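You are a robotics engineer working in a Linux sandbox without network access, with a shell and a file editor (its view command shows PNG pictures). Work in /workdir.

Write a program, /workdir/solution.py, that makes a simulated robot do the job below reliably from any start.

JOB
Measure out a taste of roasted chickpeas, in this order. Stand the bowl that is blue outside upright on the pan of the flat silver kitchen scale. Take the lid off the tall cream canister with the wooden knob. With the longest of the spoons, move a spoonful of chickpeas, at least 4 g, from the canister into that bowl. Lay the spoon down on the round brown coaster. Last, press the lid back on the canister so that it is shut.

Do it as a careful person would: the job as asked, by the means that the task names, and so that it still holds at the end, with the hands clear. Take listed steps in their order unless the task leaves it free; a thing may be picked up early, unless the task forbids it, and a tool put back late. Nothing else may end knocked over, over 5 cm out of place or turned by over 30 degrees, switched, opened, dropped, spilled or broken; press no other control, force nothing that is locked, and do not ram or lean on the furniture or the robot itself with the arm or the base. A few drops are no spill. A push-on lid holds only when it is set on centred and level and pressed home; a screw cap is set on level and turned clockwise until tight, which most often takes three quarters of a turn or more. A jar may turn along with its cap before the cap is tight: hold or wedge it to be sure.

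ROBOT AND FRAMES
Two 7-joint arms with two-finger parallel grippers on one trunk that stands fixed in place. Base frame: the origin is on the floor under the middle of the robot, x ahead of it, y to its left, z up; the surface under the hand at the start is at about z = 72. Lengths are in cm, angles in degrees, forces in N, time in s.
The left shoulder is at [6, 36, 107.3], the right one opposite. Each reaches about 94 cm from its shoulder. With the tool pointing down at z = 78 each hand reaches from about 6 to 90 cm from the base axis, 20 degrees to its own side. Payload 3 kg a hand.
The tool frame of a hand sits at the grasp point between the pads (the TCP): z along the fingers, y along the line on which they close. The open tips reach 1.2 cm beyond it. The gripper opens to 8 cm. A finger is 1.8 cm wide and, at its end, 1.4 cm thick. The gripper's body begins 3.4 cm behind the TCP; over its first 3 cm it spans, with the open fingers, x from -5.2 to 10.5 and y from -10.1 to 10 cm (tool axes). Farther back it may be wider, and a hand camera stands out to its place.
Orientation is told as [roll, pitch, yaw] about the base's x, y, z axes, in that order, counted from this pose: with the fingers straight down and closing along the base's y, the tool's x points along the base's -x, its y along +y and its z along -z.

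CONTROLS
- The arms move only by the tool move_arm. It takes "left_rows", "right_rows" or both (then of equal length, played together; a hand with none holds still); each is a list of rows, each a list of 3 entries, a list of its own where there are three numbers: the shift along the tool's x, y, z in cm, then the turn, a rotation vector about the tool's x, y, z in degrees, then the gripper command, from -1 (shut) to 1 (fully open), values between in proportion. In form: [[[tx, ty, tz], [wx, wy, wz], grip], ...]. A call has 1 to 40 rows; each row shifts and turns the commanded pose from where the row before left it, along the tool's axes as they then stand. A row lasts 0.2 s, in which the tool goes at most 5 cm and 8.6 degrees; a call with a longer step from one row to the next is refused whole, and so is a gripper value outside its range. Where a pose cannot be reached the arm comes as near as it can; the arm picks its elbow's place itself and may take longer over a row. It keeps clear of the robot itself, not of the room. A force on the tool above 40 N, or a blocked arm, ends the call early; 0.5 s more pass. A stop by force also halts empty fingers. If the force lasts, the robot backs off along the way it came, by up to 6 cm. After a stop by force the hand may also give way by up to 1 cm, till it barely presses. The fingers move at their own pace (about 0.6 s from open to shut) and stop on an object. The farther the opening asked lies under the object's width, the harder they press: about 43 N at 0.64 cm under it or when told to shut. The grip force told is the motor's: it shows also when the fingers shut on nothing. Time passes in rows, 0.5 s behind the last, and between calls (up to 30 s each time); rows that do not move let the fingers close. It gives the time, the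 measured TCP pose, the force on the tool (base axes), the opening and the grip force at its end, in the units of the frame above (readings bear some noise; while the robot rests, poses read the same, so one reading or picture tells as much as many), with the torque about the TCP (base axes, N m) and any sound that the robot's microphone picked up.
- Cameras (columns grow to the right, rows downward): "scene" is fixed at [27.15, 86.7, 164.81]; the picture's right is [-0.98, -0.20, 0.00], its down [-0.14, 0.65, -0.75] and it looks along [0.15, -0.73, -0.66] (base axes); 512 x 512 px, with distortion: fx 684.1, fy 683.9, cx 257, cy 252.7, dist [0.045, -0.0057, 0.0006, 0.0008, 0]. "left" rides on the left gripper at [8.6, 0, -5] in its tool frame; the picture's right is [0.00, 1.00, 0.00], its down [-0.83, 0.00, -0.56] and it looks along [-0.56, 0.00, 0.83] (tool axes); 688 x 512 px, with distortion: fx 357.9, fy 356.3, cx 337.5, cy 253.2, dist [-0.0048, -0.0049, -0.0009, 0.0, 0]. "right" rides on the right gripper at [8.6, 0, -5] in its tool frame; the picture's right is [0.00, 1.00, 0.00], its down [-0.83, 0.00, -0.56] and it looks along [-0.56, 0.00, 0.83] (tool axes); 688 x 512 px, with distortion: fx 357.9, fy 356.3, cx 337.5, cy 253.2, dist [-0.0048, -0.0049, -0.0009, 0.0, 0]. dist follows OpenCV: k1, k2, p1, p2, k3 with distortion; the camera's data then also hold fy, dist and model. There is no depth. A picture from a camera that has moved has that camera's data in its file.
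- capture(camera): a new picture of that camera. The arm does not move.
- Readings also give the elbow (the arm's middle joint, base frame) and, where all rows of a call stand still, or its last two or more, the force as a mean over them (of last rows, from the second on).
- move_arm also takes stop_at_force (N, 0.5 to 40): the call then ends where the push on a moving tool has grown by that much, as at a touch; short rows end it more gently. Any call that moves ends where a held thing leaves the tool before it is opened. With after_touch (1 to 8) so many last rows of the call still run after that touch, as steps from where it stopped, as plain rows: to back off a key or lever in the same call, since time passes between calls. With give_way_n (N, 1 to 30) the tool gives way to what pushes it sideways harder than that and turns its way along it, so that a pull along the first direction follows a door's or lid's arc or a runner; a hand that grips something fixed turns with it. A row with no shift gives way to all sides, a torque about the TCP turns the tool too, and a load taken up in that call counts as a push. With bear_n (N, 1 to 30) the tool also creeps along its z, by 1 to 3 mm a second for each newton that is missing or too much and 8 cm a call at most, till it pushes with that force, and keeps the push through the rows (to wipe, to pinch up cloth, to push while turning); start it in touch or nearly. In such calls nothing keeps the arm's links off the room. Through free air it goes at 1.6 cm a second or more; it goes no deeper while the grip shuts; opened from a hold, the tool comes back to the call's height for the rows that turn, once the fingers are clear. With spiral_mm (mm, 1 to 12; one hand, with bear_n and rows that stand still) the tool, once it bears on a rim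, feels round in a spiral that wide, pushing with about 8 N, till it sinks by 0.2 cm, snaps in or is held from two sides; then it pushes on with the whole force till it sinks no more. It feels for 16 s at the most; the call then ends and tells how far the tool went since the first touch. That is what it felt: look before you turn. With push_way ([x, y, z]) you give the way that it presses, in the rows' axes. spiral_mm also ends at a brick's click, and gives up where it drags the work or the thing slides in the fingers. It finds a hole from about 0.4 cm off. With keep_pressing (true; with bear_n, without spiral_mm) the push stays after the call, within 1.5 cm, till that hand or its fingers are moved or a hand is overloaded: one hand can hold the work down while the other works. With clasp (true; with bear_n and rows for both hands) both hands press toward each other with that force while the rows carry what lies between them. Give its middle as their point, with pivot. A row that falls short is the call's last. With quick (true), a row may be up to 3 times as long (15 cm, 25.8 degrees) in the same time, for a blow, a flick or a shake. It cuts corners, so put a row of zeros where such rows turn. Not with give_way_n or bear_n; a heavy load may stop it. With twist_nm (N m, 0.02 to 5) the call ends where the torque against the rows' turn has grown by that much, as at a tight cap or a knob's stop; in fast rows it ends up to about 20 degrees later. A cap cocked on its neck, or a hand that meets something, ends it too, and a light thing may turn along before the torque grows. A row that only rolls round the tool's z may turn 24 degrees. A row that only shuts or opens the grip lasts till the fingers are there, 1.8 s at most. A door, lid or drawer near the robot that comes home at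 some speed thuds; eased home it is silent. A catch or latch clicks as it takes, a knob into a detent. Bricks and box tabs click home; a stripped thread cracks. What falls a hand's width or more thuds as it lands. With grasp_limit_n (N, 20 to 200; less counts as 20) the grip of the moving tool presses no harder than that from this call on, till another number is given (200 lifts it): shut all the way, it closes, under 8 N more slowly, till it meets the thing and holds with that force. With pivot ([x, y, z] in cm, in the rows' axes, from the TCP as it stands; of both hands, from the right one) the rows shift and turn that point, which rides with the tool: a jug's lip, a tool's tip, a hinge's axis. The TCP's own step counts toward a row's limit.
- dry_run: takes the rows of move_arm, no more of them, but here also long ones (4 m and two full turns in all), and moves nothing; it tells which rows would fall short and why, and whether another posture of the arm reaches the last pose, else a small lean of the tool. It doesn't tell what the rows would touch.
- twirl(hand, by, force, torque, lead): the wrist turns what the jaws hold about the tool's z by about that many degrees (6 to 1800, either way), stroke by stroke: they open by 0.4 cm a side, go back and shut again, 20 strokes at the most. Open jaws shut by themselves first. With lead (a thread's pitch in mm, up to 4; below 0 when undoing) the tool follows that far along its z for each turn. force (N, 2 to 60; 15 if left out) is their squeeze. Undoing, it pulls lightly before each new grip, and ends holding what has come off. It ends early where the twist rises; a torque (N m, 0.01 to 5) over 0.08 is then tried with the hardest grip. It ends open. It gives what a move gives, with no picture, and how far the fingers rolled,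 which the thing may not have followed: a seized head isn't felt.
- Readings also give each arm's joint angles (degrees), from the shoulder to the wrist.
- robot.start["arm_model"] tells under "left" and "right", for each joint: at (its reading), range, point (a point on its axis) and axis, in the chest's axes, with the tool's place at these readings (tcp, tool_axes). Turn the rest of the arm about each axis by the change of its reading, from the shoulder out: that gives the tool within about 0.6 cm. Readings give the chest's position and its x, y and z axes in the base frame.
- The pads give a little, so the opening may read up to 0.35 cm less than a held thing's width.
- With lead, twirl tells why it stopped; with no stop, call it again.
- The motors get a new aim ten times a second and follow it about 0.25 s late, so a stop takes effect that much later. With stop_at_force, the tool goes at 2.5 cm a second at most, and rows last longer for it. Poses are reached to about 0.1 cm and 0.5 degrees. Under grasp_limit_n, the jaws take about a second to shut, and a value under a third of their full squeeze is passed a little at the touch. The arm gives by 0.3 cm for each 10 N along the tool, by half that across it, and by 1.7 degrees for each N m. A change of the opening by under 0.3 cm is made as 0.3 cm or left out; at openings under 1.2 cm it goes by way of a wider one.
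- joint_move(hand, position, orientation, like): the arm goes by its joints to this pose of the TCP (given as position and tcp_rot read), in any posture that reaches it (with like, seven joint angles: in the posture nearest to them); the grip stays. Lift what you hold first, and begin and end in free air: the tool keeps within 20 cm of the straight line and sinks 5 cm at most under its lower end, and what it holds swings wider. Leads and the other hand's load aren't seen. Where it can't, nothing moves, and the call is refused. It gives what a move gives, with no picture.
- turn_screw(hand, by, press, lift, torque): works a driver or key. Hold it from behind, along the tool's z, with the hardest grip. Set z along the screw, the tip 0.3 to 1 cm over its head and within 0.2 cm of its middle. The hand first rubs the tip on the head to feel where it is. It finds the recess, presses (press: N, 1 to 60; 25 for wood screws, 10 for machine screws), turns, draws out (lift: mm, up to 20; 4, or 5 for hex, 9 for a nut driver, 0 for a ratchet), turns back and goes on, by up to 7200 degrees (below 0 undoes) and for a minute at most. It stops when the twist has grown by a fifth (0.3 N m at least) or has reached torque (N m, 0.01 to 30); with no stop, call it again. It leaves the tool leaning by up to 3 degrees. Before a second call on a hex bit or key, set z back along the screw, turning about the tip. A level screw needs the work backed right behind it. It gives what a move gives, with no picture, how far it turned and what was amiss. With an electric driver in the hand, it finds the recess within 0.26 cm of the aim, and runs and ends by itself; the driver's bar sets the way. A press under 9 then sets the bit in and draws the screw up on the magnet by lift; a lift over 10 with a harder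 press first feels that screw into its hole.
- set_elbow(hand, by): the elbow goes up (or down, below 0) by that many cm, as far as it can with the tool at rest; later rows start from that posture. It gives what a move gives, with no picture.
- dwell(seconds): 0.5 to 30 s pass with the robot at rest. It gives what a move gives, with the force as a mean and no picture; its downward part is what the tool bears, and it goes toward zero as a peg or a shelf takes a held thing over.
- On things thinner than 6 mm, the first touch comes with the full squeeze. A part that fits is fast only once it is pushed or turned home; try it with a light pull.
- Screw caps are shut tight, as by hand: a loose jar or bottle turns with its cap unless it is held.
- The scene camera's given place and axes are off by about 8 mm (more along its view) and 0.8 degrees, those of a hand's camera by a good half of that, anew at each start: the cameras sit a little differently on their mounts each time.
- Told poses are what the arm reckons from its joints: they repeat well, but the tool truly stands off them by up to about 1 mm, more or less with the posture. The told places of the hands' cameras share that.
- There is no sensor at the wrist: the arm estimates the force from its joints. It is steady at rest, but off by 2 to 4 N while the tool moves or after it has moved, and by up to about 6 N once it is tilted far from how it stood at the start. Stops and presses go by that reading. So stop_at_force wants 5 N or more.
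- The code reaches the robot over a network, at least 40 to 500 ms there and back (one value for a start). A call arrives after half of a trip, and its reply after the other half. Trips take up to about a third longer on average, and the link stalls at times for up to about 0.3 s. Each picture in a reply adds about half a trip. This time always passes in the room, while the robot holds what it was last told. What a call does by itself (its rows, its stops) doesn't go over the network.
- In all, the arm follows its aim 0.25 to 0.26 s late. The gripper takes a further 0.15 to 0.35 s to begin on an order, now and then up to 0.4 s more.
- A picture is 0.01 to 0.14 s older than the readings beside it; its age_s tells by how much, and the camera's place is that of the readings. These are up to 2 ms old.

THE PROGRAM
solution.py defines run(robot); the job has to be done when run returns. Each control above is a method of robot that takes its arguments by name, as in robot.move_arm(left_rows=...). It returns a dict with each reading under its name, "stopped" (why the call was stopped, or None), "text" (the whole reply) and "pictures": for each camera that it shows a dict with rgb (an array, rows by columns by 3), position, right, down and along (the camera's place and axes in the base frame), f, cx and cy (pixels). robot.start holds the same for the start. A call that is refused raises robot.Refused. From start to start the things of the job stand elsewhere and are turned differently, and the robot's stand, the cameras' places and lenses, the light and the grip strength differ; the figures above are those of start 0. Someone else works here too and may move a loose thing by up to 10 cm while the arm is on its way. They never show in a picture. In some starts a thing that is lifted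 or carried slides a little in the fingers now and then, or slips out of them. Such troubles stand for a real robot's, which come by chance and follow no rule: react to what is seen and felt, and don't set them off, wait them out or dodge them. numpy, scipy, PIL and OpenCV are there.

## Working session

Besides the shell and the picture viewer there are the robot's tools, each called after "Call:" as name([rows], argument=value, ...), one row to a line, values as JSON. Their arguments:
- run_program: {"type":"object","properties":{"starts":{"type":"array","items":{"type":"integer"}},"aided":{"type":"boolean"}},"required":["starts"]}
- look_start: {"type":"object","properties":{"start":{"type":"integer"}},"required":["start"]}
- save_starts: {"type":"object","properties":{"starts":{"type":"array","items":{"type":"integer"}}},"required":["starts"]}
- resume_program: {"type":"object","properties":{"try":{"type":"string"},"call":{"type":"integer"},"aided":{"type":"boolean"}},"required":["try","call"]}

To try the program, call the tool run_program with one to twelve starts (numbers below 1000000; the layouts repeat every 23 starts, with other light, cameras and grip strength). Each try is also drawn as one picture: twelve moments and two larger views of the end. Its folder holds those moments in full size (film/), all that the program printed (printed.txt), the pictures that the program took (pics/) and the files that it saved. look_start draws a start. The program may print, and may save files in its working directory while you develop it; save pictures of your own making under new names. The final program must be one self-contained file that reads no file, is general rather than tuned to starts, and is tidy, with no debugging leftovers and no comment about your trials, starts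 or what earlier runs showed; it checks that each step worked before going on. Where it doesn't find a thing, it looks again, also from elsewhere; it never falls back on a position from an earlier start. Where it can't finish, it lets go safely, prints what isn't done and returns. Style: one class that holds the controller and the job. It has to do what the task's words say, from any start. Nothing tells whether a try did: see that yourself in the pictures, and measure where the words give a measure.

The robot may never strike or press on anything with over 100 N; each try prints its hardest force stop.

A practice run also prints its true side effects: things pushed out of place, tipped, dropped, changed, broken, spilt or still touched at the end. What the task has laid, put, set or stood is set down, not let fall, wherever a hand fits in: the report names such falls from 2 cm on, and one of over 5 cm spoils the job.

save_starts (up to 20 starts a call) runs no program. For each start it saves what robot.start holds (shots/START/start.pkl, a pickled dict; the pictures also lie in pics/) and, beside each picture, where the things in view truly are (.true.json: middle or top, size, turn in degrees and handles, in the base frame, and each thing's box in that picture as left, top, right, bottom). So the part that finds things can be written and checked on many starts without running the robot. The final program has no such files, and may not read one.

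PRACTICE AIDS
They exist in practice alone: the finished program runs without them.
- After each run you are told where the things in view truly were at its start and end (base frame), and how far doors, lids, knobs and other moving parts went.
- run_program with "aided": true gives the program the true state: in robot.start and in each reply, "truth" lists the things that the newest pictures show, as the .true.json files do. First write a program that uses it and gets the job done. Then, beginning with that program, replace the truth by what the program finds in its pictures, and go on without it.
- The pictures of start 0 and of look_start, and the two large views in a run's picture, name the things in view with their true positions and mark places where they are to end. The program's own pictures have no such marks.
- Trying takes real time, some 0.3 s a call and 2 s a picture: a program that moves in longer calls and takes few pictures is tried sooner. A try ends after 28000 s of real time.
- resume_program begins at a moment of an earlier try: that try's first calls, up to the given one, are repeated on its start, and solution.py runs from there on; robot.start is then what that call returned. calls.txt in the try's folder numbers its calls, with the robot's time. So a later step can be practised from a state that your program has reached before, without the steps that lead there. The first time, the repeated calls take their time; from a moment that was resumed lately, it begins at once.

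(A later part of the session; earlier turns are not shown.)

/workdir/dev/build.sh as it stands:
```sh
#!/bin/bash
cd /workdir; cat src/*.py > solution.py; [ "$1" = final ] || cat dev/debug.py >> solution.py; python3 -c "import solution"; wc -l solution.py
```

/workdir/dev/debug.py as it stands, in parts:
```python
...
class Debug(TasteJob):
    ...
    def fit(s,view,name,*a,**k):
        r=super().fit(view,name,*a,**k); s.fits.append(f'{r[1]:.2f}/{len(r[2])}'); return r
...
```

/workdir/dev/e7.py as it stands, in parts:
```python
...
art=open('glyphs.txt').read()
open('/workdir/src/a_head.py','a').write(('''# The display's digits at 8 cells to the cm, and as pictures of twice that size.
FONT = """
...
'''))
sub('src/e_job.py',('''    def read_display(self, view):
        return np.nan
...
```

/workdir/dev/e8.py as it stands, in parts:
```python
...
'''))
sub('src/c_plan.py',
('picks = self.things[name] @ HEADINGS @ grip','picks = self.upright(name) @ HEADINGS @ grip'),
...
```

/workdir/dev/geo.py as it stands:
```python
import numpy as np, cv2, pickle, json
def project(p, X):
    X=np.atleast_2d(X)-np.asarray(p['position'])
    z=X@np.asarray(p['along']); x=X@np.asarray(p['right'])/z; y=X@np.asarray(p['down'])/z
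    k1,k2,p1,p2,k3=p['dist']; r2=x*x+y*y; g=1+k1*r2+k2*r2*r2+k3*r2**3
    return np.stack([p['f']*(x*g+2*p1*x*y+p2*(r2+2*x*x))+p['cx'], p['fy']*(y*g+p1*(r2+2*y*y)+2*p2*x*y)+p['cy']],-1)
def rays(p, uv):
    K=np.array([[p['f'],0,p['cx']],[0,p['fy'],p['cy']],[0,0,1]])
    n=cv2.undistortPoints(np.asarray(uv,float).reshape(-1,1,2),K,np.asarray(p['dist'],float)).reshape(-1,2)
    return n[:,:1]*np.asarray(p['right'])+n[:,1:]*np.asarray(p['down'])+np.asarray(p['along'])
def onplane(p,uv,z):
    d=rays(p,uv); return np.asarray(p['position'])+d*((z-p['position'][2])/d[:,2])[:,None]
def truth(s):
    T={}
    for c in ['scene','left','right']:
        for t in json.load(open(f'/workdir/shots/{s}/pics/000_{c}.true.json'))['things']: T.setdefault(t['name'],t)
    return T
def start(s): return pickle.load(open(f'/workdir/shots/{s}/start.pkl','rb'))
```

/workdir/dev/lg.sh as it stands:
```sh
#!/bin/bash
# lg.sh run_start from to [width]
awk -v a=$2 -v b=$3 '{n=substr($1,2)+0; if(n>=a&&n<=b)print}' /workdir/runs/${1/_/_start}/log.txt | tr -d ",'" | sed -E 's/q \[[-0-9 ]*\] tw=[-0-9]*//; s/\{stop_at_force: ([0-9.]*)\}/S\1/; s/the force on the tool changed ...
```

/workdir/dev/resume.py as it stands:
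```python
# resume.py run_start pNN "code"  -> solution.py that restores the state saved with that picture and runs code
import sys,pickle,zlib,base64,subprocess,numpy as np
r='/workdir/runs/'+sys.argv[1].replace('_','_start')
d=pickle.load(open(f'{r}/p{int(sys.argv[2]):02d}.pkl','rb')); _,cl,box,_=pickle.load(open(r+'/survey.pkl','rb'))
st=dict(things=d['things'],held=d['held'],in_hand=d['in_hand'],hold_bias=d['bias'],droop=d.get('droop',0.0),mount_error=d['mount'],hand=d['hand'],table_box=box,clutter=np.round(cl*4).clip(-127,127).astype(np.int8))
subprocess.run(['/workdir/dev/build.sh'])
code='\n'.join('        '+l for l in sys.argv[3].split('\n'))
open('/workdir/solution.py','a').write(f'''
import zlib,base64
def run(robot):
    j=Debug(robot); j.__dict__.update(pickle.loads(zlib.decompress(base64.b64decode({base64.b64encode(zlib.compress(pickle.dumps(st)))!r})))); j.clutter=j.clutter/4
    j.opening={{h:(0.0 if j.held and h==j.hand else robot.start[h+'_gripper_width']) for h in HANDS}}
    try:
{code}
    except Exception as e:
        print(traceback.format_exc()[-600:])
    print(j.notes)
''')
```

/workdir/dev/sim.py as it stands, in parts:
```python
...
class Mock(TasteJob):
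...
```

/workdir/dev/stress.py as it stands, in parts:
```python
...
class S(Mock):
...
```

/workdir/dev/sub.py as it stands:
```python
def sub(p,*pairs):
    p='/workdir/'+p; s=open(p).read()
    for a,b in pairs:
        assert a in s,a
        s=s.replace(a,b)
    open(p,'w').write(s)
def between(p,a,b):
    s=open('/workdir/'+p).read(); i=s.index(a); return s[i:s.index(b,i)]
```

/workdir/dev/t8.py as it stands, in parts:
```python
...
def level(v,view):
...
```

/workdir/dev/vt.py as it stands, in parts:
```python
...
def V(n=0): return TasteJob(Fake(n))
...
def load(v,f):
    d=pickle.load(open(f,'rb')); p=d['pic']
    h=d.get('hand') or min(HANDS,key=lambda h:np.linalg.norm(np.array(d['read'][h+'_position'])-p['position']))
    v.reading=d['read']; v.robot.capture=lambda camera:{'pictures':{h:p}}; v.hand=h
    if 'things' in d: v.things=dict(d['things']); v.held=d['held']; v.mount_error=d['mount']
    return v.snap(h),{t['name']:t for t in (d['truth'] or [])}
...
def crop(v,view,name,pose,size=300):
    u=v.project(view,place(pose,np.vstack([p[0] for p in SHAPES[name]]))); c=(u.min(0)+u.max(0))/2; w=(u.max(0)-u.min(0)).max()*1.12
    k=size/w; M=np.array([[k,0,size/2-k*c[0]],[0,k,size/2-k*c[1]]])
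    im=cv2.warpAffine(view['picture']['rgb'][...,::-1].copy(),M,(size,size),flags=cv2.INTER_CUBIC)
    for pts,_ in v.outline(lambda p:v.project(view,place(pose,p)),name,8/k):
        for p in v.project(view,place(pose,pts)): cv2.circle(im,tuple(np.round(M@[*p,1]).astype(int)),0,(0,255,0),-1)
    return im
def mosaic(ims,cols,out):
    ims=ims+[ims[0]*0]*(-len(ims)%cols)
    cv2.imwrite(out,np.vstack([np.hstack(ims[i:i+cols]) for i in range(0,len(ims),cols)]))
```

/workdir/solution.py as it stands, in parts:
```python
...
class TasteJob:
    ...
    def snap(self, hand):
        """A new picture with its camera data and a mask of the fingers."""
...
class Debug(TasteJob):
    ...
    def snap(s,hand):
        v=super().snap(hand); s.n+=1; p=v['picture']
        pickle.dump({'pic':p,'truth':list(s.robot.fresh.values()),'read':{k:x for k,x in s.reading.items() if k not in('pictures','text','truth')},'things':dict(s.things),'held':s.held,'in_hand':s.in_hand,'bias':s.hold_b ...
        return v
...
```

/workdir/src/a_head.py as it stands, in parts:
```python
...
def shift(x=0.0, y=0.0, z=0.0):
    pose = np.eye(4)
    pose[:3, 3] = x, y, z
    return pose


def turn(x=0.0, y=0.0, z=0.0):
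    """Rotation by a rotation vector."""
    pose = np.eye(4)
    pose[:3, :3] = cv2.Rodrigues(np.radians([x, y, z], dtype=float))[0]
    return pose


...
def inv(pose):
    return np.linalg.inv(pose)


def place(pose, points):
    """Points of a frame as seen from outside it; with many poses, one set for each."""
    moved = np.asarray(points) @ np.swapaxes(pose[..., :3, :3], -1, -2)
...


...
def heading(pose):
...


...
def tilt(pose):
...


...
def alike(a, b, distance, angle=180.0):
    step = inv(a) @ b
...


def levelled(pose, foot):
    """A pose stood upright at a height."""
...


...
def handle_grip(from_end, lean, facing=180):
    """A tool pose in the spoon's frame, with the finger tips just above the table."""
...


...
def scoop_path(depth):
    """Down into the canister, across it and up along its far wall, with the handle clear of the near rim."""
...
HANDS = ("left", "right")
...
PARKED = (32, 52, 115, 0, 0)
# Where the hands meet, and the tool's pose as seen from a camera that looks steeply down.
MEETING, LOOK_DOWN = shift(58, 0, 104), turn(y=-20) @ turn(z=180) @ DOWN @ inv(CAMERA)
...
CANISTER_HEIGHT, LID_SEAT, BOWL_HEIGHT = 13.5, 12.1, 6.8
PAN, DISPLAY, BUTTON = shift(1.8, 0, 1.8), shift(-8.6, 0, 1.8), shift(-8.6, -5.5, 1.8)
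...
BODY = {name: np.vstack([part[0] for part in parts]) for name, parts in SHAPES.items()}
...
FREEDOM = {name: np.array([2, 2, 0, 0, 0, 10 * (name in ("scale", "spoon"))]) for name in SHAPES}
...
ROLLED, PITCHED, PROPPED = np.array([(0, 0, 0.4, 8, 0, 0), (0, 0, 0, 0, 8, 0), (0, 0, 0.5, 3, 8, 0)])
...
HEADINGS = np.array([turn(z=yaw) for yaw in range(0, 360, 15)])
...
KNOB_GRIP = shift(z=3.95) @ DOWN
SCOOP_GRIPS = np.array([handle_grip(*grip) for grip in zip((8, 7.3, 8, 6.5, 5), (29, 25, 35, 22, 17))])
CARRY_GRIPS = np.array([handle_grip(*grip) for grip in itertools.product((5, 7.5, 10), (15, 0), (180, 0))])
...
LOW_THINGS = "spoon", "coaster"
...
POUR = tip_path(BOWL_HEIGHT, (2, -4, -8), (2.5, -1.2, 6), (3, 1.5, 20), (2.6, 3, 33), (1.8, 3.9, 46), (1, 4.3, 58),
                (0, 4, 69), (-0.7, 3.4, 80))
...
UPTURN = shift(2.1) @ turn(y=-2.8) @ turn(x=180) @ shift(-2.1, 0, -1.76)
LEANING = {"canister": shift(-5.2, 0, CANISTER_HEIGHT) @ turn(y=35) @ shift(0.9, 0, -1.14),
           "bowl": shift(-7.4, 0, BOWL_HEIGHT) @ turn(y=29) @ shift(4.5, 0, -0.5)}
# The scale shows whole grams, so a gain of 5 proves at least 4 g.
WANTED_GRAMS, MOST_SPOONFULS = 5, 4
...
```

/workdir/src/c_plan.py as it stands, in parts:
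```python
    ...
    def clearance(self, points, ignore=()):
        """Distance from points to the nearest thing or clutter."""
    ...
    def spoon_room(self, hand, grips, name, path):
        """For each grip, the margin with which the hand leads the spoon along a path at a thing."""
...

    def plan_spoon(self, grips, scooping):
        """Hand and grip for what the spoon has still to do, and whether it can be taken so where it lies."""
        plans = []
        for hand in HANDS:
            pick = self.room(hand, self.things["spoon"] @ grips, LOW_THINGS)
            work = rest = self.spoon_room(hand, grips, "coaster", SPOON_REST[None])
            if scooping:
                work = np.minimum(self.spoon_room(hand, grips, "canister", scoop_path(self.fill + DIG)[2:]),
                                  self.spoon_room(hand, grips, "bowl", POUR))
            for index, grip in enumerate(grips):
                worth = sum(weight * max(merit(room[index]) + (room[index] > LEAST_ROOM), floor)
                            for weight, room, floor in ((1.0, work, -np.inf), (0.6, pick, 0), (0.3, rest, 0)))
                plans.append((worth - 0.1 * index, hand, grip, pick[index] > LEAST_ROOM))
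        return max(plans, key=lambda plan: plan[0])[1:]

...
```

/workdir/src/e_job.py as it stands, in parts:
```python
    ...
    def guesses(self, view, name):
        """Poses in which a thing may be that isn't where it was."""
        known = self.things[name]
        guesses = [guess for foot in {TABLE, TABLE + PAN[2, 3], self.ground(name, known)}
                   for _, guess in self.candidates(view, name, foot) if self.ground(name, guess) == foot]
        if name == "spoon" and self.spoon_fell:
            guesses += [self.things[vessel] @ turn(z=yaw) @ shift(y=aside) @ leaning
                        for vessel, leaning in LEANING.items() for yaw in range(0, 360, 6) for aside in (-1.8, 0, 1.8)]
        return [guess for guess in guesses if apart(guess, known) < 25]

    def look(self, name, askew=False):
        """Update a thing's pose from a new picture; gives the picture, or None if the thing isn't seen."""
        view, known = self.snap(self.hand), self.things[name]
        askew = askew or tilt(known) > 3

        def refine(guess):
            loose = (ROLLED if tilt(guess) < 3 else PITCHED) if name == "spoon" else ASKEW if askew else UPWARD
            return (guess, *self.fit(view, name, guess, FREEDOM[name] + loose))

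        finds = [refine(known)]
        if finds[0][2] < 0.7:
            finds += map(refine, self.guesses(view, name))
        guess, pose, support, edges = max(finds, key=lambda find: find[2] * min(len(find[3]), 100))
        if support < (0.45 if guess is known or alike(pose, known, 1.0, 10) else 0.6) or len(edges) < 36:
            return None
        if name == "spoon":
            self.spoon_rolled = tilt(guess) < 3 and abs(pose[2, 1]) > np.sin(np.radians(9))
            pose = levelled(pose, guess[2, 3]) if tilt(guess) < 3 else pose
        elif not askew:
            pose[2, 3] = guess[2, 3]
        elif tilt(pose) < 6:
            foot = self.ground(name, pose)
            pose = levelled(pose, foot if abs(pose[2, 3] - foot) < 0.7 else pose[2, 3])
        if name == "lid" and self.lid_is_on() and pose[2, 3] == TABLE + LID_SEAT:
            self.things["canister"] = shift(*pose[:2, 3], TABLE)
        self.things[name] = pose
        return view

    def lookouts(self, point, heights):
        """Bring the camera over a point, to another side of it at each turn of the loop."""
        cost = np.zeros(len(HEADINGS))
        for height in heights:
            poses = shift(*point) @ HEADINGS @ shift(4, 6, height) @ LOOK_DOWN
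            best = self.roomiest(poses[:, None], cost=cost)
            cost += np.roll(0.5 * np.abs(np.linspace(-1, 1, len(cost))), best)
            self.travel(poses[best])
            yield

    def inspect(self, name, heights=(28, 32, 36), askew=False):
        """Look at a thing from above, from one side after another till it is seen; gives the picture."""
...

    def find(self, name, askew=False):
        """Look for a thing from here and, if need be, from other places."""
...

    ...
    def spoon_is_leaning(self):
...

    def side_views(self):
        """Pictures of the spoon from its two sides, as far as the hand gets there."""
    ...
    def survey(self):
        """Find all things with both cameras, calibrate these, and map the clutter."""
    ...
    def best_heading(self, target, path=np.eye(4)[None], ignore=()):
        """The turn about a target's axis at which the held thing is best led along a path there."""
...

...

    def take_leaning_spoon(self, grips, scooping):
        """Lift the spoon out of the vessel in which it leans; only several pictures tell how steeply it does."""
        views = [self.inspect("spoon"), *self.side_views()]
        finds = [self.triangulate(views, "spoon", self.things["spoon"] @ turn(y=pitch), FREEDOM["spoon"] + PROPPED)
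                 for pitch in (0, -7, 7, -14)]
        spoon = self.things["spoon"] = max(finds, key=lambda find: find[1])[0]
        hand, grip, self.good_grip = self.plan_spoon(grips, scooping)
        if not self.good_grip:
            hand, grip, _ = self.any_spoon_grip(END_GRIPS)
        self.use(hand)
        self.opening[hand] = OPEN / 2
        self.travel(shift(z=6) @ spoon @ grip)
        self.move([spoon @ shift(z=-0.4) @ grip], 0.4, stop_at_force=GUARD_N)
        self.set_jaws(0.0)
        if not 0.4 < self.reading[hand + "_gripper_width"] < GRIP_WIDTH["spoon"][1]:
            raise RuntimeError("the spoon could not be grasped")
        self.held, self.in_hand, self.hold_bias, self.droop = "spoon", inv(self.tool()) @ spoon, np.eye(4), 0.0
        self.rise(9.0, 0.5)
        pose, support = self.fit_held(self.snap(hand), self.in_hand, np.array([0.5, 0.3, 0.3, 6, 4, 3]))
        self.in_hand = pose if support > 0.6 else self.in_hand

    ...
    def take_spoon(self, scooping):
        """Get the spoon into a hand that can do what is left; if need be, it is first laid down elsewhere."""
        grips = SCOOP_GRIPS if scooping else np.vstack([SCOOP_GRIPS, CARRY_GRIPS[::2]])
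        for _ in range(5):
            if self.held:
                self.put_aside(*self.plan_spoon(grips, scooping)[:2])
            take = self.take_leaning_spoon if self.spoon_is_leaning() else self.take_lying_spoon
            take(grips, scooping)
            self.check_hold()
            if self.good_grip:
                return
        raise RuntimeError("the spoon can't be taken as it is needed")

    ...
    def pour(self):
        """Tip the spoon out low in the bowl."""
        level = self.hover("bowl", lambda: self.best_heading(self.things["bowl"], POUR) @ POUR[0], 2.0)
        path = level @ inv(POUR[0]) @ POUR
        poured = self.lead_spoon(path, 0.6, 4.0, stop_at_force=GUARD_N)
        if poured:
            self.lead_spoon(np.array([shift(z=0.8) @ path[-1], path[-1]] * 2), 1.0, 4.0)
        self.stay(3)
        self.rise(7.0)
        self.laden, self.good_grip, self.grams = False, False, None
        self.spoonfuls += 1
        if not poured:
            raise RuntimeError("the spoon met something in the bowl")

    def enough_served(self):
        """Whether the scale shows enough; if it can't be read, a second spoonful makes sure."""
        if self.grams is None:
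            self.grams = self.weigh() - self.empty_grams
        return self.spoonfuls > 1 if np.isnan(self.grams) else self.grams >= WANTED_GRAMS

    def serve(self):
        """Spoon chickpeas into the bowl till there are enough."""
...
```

View /workdir/dev/z.png

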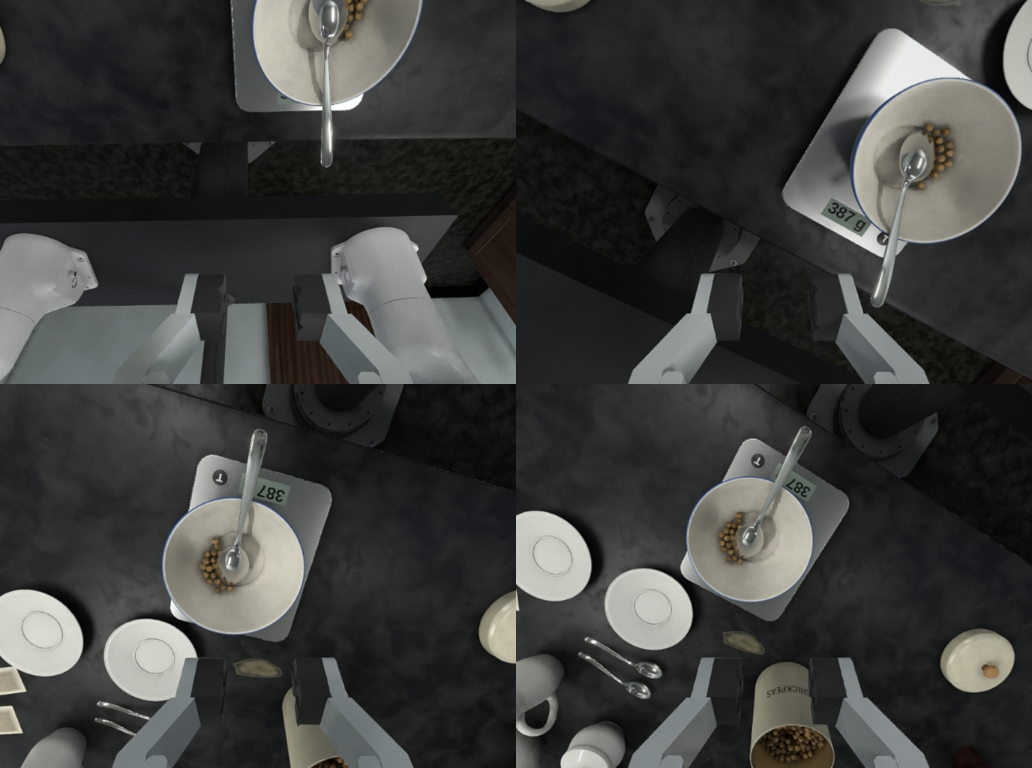

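```bash
cd /workdir/dev; cat > t48.py <<'EOF'
from vt import *
v=V(); views=[]
for n in (63,64,65,66):
    view,T=load(v,f'/workdir/runs/037_start141/p{n}.pkl'); views.append(view)
    t=T['spoon']; true=shift(*t['centre'])@turn(z=t['yaw'])@turn(y=28)@turn(x=180)@shift(z=-0.9)
    p,s,e=v.fit(view,'spoon',true,FREEDOM['spoon']+PITCHED); print(n,'true start',round(s,2),len(e),place(p,(0,0,.9)).round(1),round(tilt(p)))
    for up in (np.eye(4),UPTURN):
        G=[v.things['bowl']@turn(z=y)@shift(y=a)@LEANING['bowl']@up for y in range(0,360,6) for a in (-1.8,0,1.8)]
        t0=time.time(); F=[v.fit(view,'spoon',g,FREEDOM['spoon']+PITCHED) for g in G]; p,s,e=max(F,key=lambda f:f[1]*min(len(f[2]),100))
        print('   ',round(s,2),len(e),place(p,(0,0,.9)).round(1),round(tilt(p)),round(heading(p@np.linalg.inv(up))),f'{time.time()-t0:.1f}s')
rel=inv(levelled(v.things['bowl'],73.8)@turn(z=1-heading(v.things['bowl'])))@true; print(rel.round(2)); print((LEANING['bowl']@UPTURN).round(2))
mosaic([crop(v,w,'spoon',v.fit(w,'spoon',true,FREEDOM['spoon']+PITCHED)[0],400) for w in views],4,'z.png')
EOF
python3 t48.py
```

```text
63 true start 0.68 94 [ 44.7 -17.6  79.5] 153
    0.45 58 [ 46.  -17.6  78.9] 30 3 2.0s
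    0.54 74 [ 46.1 -17.4  78.7] 154 3 2.0s
64 true start 0.64 89 [ 44.8 -17.8  79.5] 153
    0.45 65 [ 46.5 -16.3  78.6] 31 8 2.9s
    0.54 85 [ 45.7 -17.8  79. ] 160 7 2.8s
65 true start 0.81 115 [ 44.6 -17.5  79.5] 152
    0.56 82 [ 46.2 -17.4  78.8] 24 2 2.4s
    0.6 78 [ 45.8 -17.5  78.9] 153 1 2.5s
66 true start 0.66 86 [ 44.6 -17.6  79.6] 152
    0.41 53 [ 46.  -17.5  78.9] 27 2 2.4s
    0.44 53 [ 45.7 -17.4  78.9] 153 3 2.4s
[[ 0.88  0.   -0.47 -4.48]
 [ 0.   -1.   -0.   -0.19]
 [-0.47  0.   -0.88  6.49]
 [ 0.    0.    0.    1.  ]]
[[ 0.9   0.   -0.44 -2.98]
 [ 0.   -1.   -0.    0.  ]
 [-0.44  0.   -0.9   5.67]
 [ 0.    0.    0.    1.  ]]
```

```bash
cd /workdir/dev; python3 - <<'EOF'
from sub import *
sub('src/a_head.py',
(between('src/a_head.py','LEANING = {','# The scale shows'),'''IN_CANISTER = shift(-5.2, 0, CANISTER_HEIGHT) @ turn(y=35) @ shift(0.9, 0, -1.14)
IN_BOWL = shift(-7.4, 0, BOWL_HEIGHT) @ turn(y=29) @ shift(4.5, 0, -0.5)
LEANING = (("canister", IN_CANISTER), ("canister", IN_CANISTER @ UPTURN),
           ("bowl", IN_BOWL), ("bowl", IN_BOWL @ shift(-1.7) @ UPTURN))
'''),
("zip((8, 7.3, 8, 6.5, 5), (29, 25, 35, 22, 17))","((8, 29), (7.3, 25), (8, 35), (6.8, 23))"),
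("SCOOP_GRIPS = ","# The spoon scoops in a grip near its middle, where its load does not twist it in the fingers.\nSCOOP_GRIPS = "),
("# Where the hands meet, and the tool's pose as seen from a camera that looks steeply down.","# Where the hands meet, and the tool's pose as seen from a camera that looks steeply down."),
)
sub('src/c_plan.py',("worth - 0.1 * index,","worth - 0.4 * index / len(grips),"))
sub('src/e_job.py',
('''            guesses += [self.things[vessel] @ turn(z=yaw) @ shift(y=aside) @ leaning
                        for vessel, leaning in LEANING.items() for yaw in range(0, 360, 6) for aside in (-1.8, 0, 1.8)]
''','''            guesses = [guess for guess in guesses if self.clearance(place(guess, BODY[name]), LOW_THINGS).min() > -2]
            guesses += [self.things[vessel] @ turn(z=yaw) @ shift(y=aside) @ leaning
                        for vessel, leaning in LEANING for yaw in range(0, 360, 6) for aside in (-1.8, 0, 1.8)]
'''),
('''        if support < (0.45 if guess is known or alike(pose, known, 1.0, 10) else 0.6) or len(edges) < 36:
''','''        unmoved = guess is known or alike(pose, known, 1.0, FREEDOM[name][5] or 180)
        if support < (0.45 if unmoved else 0.6) or len(edges) < 36:
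'''),
('''        """Bring the camera over a point, to another side of it at each turn of the loop."""
        cost = np.zeros(len(HEADINGS))
''','''        """Bring the camera over a point, to another side of it at each turn of the loop; a full spoon stays level."""
        cost = np.zeros(len(HEADINGS))
        outlook = shift(z=-18) @ POUR[0] @ inv(self.in_hand) if self.laden else LOOK_DOWN
'''),
("shift(4, 6, height) @ LOOK_DOWN","shift(4, 6, height) @ outlook"),
('''    def take_leaning_spoon(self, grips, scooping):
        """Lift the spoon out of the vessel in which it leans; only several pictures tell how steeply it does."""
        views = [self.inspect("spoon"), *self.side_views()]
''','''    def take_leaning_spoon(self, grips, scooping):
        """Lift the spoon out of the vessel in which it leans; only several pictures tell how steeply it does."""
        views = [self.snap(self.hand), *self.side_views()]
'''),
('''        spoon = self.things["spoon"] = max(finds, key=lambda find: find[1])[0]
        hand, grip, self.good_grip = self.plan_spoon(grips, scooping)
''','''        spoon = max(finds, key=lambda find: find[1])[0]
        upturned = tilt(spoon) > 90
        spoon = self.things["spoon"] = spoon @ inv(UPTURN) if upturned else spoon
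        hand, grip, free = self.plan_spoon(grips, scooping)
        self.good_grip = free and not (upturned and scooping)
'''),
('''            take = self.take_leaning_spoon if''','''            if self.spoon_is_leaning():
                self.inspect("spoon")
            take = self.take_leaning_spoon if'''),
('''lambda: self.best_heading(self.things["bowl"], POUR) @ POUR[0], 2.0)''','''lambda: self.best_heading(self.things["bowl"], POUR, ("bowl",)) @ POUR[0], 2.0)'''),
('''        if self.grams is None:
            self.grams''','''        if self.grams is None:
            if not self.held:
                self.take_spoon(False)
                self.good_grip = False
            self.grams'''),
('''"""Whether the scale shows enough; if it can't be read, a second spoonful makes sure."""''',
'''"""Whether the scale shows enough with the spoon off it; if it can't be read, a second spoonful makes sure."""'''),
)
EOF
./build.sh final; awk 'length>120' ../solution.py; python3 - <<'EOF'
import sys; sys.path.insert(0,'/workdir/dev')
from vt import *
v=V(); v.clutter=pickle.load(open('/workdir/runs/037_start141/survey.pkl','rb'))[1]; v.spoon_fell=True
for run,ns in (('037_start141',(63,64,65,66)),('037_start116',(41,42))):
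  v.clutter=pickle.load(open(f'/workdir/runs/{run}/survey.pkl','rb'))[1]
  for n in ns:
    view,T=load(v,f'/workdir/runs/{run}/p{n}.pkl'); t0=time.time(); r=v.look('spoon',True); p=v.things['spoon']
    print(n,r is not None,place(p,(0,0,.9)).round(1),round(tilt(p)),T.get('spoon',{}).get('centre'),f'{time.time()-t0:.0f}s')
EOF
../dev/lg.sh 037_116 128 134
```

```text
1435 solution.py
63 True [ 44.7 -17.6  79.5] 153 [44.7, -17.6, 79.5] 6s
64 True [ 44.8 -17.8  79.5] 153 [44.7, -17.6, 79.5] 8s
65 True [ 44.6 -17.5  79.5] 152 [44.7, -17.6, 79.5] 7s
66 True [ 44.6 -17.6  79.6] 152 [44.7, -17.6, 79.5] 7s
41 True [61.8 -1.9 84.9] 37 [66.1, 16.7, 72.9] 8s
42 True [65.9 16.7 72.9] 0 [66.1, 16.7, 72.9] 11s
[128 225s] mv r 5 [66.83 14.53 87.39] d=5.32/20.6 F [1.7 -0.4 -0.5] w 0.0 row 1 (right hand): the held thing left the tool; the commanded pose i
[128 225s] ERROR the spoon slipped out of the fingers [rest_spoon:1342 hover:1119 carry:1109 travel:394 go:337 move:333 play:307 send:1456 send:297]
[128 225s] RECOVER 
[129 227s] mv r 3 [66.82 14.5 87.41] d=0.04/0.1 F [-0.1 -1.0 0.8] w 2.59 
[130 228s] mv r 6 [66.81 14.48 95.33] d=0.08/0.0 F [-0.6 0.2 -2.5] w 2.59 
[131 228s] look p41 spoon True [0.00/19 0.74/35 0.75/41 0.80/38] moved=17.16 err=[-4.29 -18.6 12.01] tilt=37/14 yaw=12
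[133 234s] mv r 6 [61.52 4.47 106.09] d=0.17/0.3 F [0.2 -0.2 -0.3] w 2.59 
[134 234s] look p42 spoon True [0.28/36 0.40/55 0.41/53 0.76/76] moved=18.99 err=[-0.24 -0.0 0.0] tilt=0/14 yaw=1
```

```bash
cd /workdir/dev; python3 resume.py 037_141 63 "j.fill=4.6; j.empty_grams=333; j.grams=None; j.spoonfuls=1; j.spoon_fell=True; j.search('spoon')
for st in (j.serve,j.rest_spoon,j.stand_bowl,j.shut_canister,j.withdraw): print(st.__name__,j.attempt(st))
print(j.grams)"; sed -n 210,217p ../runs/037_start141/calls.txt | cut -c1-150
```

```text
1520 solution.py
210 348.4 s move_arm
211 348.8 s dry_run
212 350.5 s move_arm
213 352.3 s move_arm
214 354.2 s move_arm
215 354.5 s capture
216 358.3 s dry_run
217 360.5 s move_arm
```

Call:
resume_program(try="037_start141", call=214, aided=true)

```text
start 141: the program ran to its end; ended at 468 s after 51 calls; force stops 0; side effects: none; picture: runs/039_start141/film.png
truly, at the start (base frame, cm): rinsing bowl middle [41.6, 25.0, 75.4], turned -88.0 degrees; kitchen scale pan top [50.8, -16.0, 73.8], turned -90.0 degrees; chickpea canister middle [69.9, 0.7, 78.7], turned -59.0 degrees; spoon middle [48.3, 6.2, 72.9], turned -64.0 degrees; coaster middle [90.6, 12.2, 72.3], turned -1.0 degrees; kitchen scale middle [49.0, -16.0, 72.9], turned -90.0 degrees; lid middle [69.9, 0.7, 86.3], turned -59.0 degrees; kitchen scale tare button middle [40.4, -21.5, 73.9], slid to -0.0 (shut 0.0, open 0.2); saucer middle [67.5, -25.5, 72.9], turned -90.0 degrees; mug middle [71.4, 43.2, 84.4], turned -114.0 degrees; teaspoon middle [78.0, -26.0, 72.7], turned 93.0 degrees; saucer middle [67.5, -42.0, 72.9], turned -90.0 degrees; teaspoon middle [82.0, -26.0, 72.7], turned 86.0 degrees; mug middle [78.3, 42.5, 84.4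], turned -128.0 degrees
truly, at the end (base frame, cm): rinsing bowl middle [49.5, -17.2, 77.2], turned 133.0 degrees; kitchen scale pan top [50.8, -16.1, 73.8], turned -90.0 degrees; chickpea canister middle [69.8, 0.6, 78.7], turned -59.0 degrees; spoon middle [88.4, 12.1, 73.7], turned 16.0 degrees; coaster middle [90.6, 12.2, 72.3], turned -1.0 degrees
truly, parts that move: kitchen scale tare button slides from 0 (shut) to 2 (open) mm: -0 at the start, -0 to -0 on the way, -0 at the end
serve True
rest_spoon True
stand_bowl True
shut_canister True
withdraw True
9.0
['spoon moved 8@1', 'leaning', 342.0]
```

```bash
cd /workdir; dev/lg.sh 039_141 0 36 170
```

```text
[1 354s] look p01 spoon True [0.00/9 0.91/32 0.91/32 0.94/32] moved=7.74 err=[0.03 -0.03 -0.01] tilt=153/152 yaw=-178
[1 354s] STEP serve
[3 365s] mv l 11 [40.43 -12.55 99.0] d=0.11/0.3 F [1.3 0.9 1.1] w 2.59 
[4 365s] look p02 spoon True [0.68/100 0.46/65 0.48/72 0.68/100] moved=0.04 err=[0.06 -0.03 -0.02] tilt=152/152 yaw=-178
[7 375s] mv l 6 [38.23 -2.55 99.73] d=0.11/0.2 F [1.1 0.9 0.1] w 2.59 
[10 379s] mv l 14 [39.9 -33.3 99.46] d=0.18/0.4 F [0.4 0.9 -1.4] w 2.59 
[11 379s] TRI p05 [0.68/100 0.61/86 0.63/88] err=[0.09 -0.05 0.04] tilt=152/152 yaw=179 roll -179
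[11 379s] TRI p05 [0.68/100 0.61/86 0.63/88] err=[0.09 -0.05 0.04] tilt=152/152 yaw=179 roll -180
[11 379s] TRI p05 [0.68/100 0.60/85 0.63/88] err=[0.09 -0.05 0.04] tilt=152/152 yaw=179 roll -180
[11 379s] TRI p05 [0.72/107 0.60/85 0.60/86] err=[0.07 -0.03 0.04] tilt=152/152 yaw=169 roll -177
[12 383s] mv l 7 [41.31 -17.71 88.45] d=0.08/0.4 F [-0.2 0.1 -0.6] w 4.0 
[13 387s] mv l 16 S7.0 [41.16 -17.74 82.17] d=0.07/0.2 F [-2.2 0.5 0.4] w 4.0 
[14 388s] mv l 3 [41.18 -17.74 82.18] d=0.02/0.0 F [-1.9 0.5 0.4] w 1.01 
[15 393s] mv l 19 [41.24 -17.75 91.12] d=0.09/0.0 F [0.1 2.2 -1.8] w 1.01 
[17 393s] hold p07 spoon [0.89/167 0.94/173] [ 0. -0. 0.] [-0. -0. -0.] err=[-0.34 -0.16 -1.12] tilt=41/152 yaw=-1
[19 397s] mv l 11 [31.31 -12.23 92.11] d=0.13/0.4 F [0.9 0.5 0.2] w 1.01 
[20 397s] look p08 scale True [1.00/60] moved=0.15 err=[0.16 0.02 0.0] tilt=0/0
[20 397s] display p08 342.0
[20 397s] STEP rest_spoon
[22 406s] mv l 32 [83.07 10.81 76.82] d=0.36/0.7 F [0.5 0.3 -0.5] w 1.01 
[23 406s] hold p09 spoon [0.76/142 0.83/153] [-0.12 -0.06 -0.01] [0. 0.5 0.4] err=[0.46 -0.14 -0.9] tilt=3/164 yaw=-1
[24 406s] look p10 coaster True [1.00/121] moved=0.14 err=[0.1 -0.13 0.0] tilt=0/0
[25 408s] mv l 1 [83.28 10.31 76.77] d=0.13/0.7 F [0.5 0.4 -0.8] w 1.01 
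[26 411s] mv l 13 S6 [83.52 10.34 73.79] d=0.16/0.1 F [0.5 -0.5 0.9] w 1.01 
[27 413s] mv l 3 [83.53 10.35 73.89] d=0.10/0.5 F [-0.1 -0.2 0.1] w 2.61 
[28 416s] mv l 10 [83.5 10.3 86.79] d=0.12/0.1 F [1.3 0.6 -1.8] w 2.61 
[29 416s] look p11 spoon True [0.45/87 0.38/77 0.58/114 0.72/133] moved=0.84 err=[-1.12 -0.54 -0.8] tilt=0/174 yaw=-1
[30 416s] look p12 coaster True [1.00/100] moved=0.07 err=[0.13 -0.07 0.0] tilt=0/0
[30 416s] STEP stand_bowl
[30 416s] STEP shut_canister
[31 424s] mv l 24 [31.94 51.88 115.11] d=0.17/0.3 F [0.2 -0.6 0.4] w 2.61 
[32 431s] mv r 27 [48.87 24.98 88.86] d=0.22/0.3 F [-1.9 -1.7 -1.4] w 4.59 
[33 431s] look p13 lid True [1.00/173] moved=0.05 err=[-0.06 -0.06 0.0] tilt=0/0
[34 432s] mv r 1 [49.08 24.94 85.95] d=0.04/0.2 F [-1.5 -1.1 -1.2] w 4.59 
[35 436s] mv r 15 S7.0 [49.07 24.82 78.85] d=0.16/0.2 F [-1.4 1.5 0.2] w 4.59 
[36 436s] look p14 lid True [0.93/169] moved=0.07 err=[-0.06 0.01 0.0] tilt=0/0
```

View /workdir/runs/039_start141/film.png

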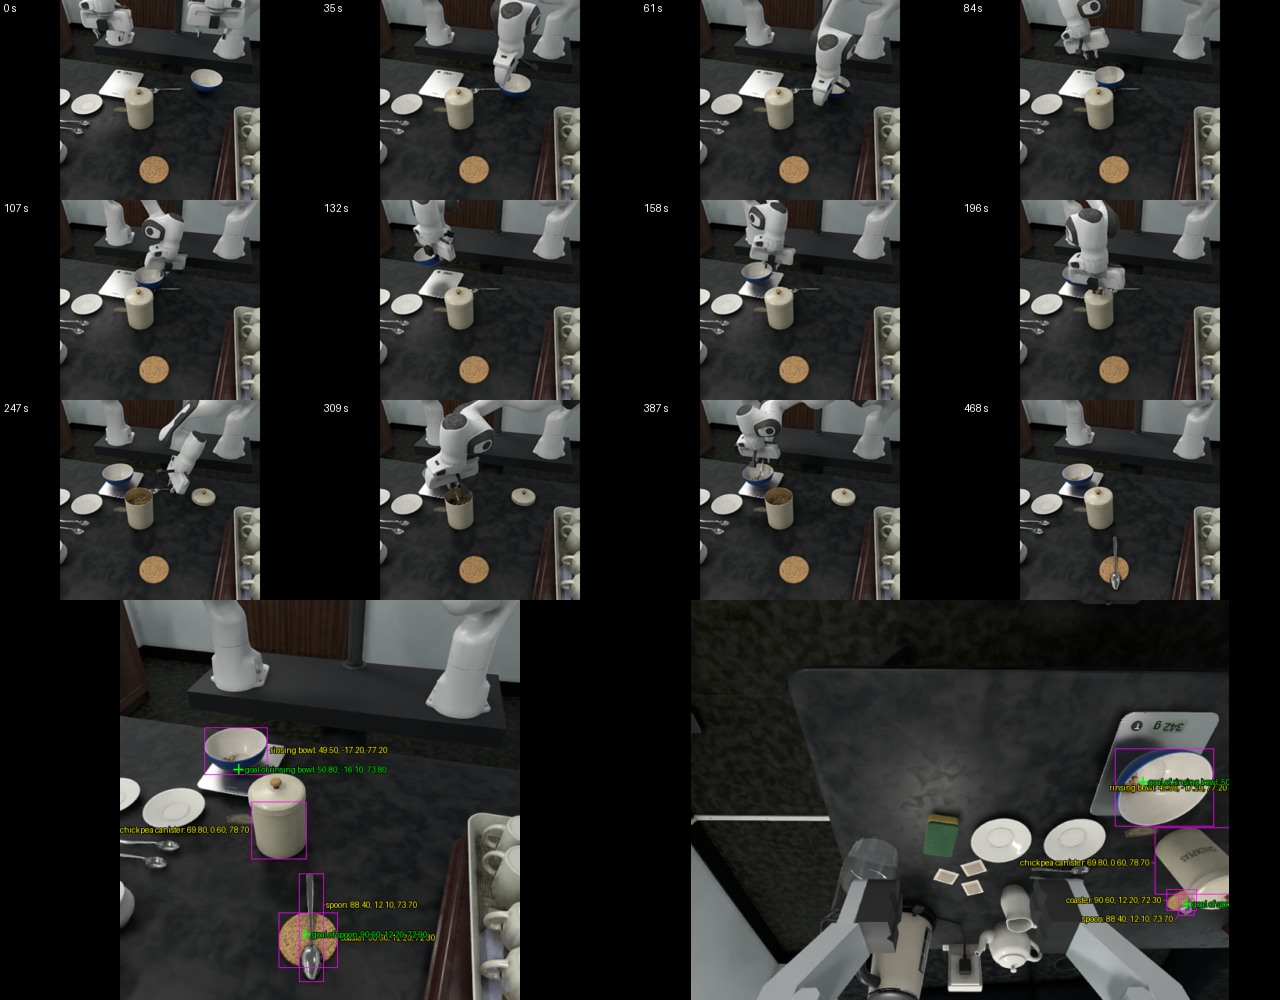

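```bash
cd /workdir/dev; ./build.sh final; (python3 stress.py 0 46 v > s0.txt 2>&1 &) ; timeout 560 python3 stress.py 46 92 v > s1.txt 2>&1; sleep 5; cat s0.txt s1.txt | grep -v "\[\] Done, with 9 g of chickpe \[\]" | cut -c1-330; cat s0.txt s1.txt | grep -o "spoon[-0-9.]*(s[^)]*)" | sed 's/spoon[-0-9.]*//' | sort | uniq -c; ./build.sh
```

```text
1435 solution.py
4 4 canister ['Trouble: the right hand has no room.'] Not done: spoon the chick [] r:bowl6.9 h-15/5.7 r:lid0.3 put(63,7)c7.1 r:spoon-0.1(s8.0 b35) put(47,-1)c7.5
Counter({True: 45, False: 1})
86 17 spoon ['drag-3.1'] Done, with 9 g of chickpe [] l:bowl6.0 h45/5.5 r:lid1.3 put(48,10)c12.5 r:spoon0.4(s8.0 b29) h-60/4.7 h-45/2.5 h-15/4.9 r:lid5.1 h0/6.0
Counter({True: 46})
      7 (s10.0 b0)
      1 (s5.0 b0)
     10 (s7.3 b25)
      1 (s7.5 b0)
     91 (s8.0 b29)
      3 (s8.0 b35)
1520 solution.py
```

```bash
cd /workdir/dev; cat > t49.py <<'EOF'
from stress import *
m=S(4,4); print(m.things['canister'][:2,3], Mock(4).things['canister'][:2,3])
m.things['bowl']=m.things['scale']@PAN; m.things['lid']=shift(63,7,72)
G=np.array([handle_grip(*g) for g in ((8,29),(7.3,25),(8,35),(6.8,23),(8,42),(6.2,30),(5,33))])
for h in HANDS: print(h,m.spoon_room(h,G,'canister',scoop_path(7.3)[2:]).round(1),m.spoon_room(h,G,'canister',scoop_path(7.3)).round(1))
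for n in range(23):
    k=Mock(n); k.things['bowl']=k.things['scale']@PAN; k.things['lid']=shift(30,40,72); k.things['spoon']=shift(30,40,72)
    print(n,k.things['canister'][:2,3],[k.spoon_room(h,G[:1],'canister',scoop_path(7.3)).round(1)[0] for h in HANDS],end=' | ')
EOF
python3 t49.py; echo; cd ../runs; grep -h -o -E "(bowl|lid|spoon|canister|coaster|scale) moved [0-9]+@[0-9]+" 0[0-3]*/printed.txt | awk '{print $1}' | sort | uniq -c; grep -o -E "(lid|canister|coaster|scale) moved [0-9]+@[0-9]+" 0[0-3]*/printed.txt
```

```text
[ 82.64549604 -13.19408311] [ 78.2 -12.6]
left [-11.8 -12.  -11.5 -12.1 -11.1 -11.6 -11.4] [-11.8 -12.  -11.5 -12.1 -11.3 -11.7 -11.7]
right [-1.2 -1.  -0.7 -1.  -0.1 -0.9 -0.5] [-1.2 -1.  -0.7 -1.  -0.2 -0.9 -0.8]
0 [67.4 -2.2] [np.float64(5.9), np.float64(7.7)] | 1 [66.4 -3.8] [np.float64(6.0), np.float64(8.1)] | 2 [69.8 -2.8] [np.float64(3.6), np.float64(5.8)] | 3 [69.9  0.7] [np.float64(4.9), np.float64(4.4)] | 4 [ 78.2 -12.6] [np.float64(-8.0), np.float64(2.6)] | 5 [67.8  3.5] [np.float64(7.7), np.float64(5.0)] | 6 [68.6 -2.5] [np.float64(4.7), np.float64(6.8)] | 7 [65.9 -3.6] [np.float64(6.6), np.float64(8.1)] | 8 [59.3 19.3] [np.float64(5.3), np.float64(1.5)] | 9 [ 66.6 -11.8] [np.float64(1.9), np.float64(7.5)] | 10 [58.6 -2.3] [np.float64(7.2), np.float64(7.1)] | 11 [67.7 10.1] [np.float64(7.8), np.float64(1.9)] | 12 [65.9 -3. ] [np.float64(6.8), np.float64(8.1)] | 13 [73.6 -4.2] [np.float64(-0.3), np.float64(3.9)] | 14 [ 58.  -12.5] [np.float64(4.3), np.float64(6.2)] | 15 [69.6 -7.9] [np.float64(1.4), np.float64(8.3)] | 16 [59.5 -3.4] [np.float64(7.2), np.float64(7.1)] | 17 [73.8 -5.7] [np.float64(-1.1), np.float64(4.7)] | 18 [62.8 -1.3] [np.float64(7.8), np.float64(7.8)] | 19 [73.4 13.4] [np.float64(7.3), np.float64(-4.3)] | 20 [ 63.  -10.2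] [np.float64(4.1), np.float64(7.0)] | 21 [70.2 -7.1] [np.float64(1.3), np.float64(8.2)] | 22 [66. -6.] [np.float64(5.3), np.float64(7.8)] | 
     21 bowl
      1 canister
      2 lid
      1 scale
     63 spoon
010_start50/printed.txt:scale moved 16@42
011_start56/printed.txt:lid moved 3@150
031_start73/printed.txt:canister moved 3@63
033_start141/printed.txt:lid moved 2@166
```

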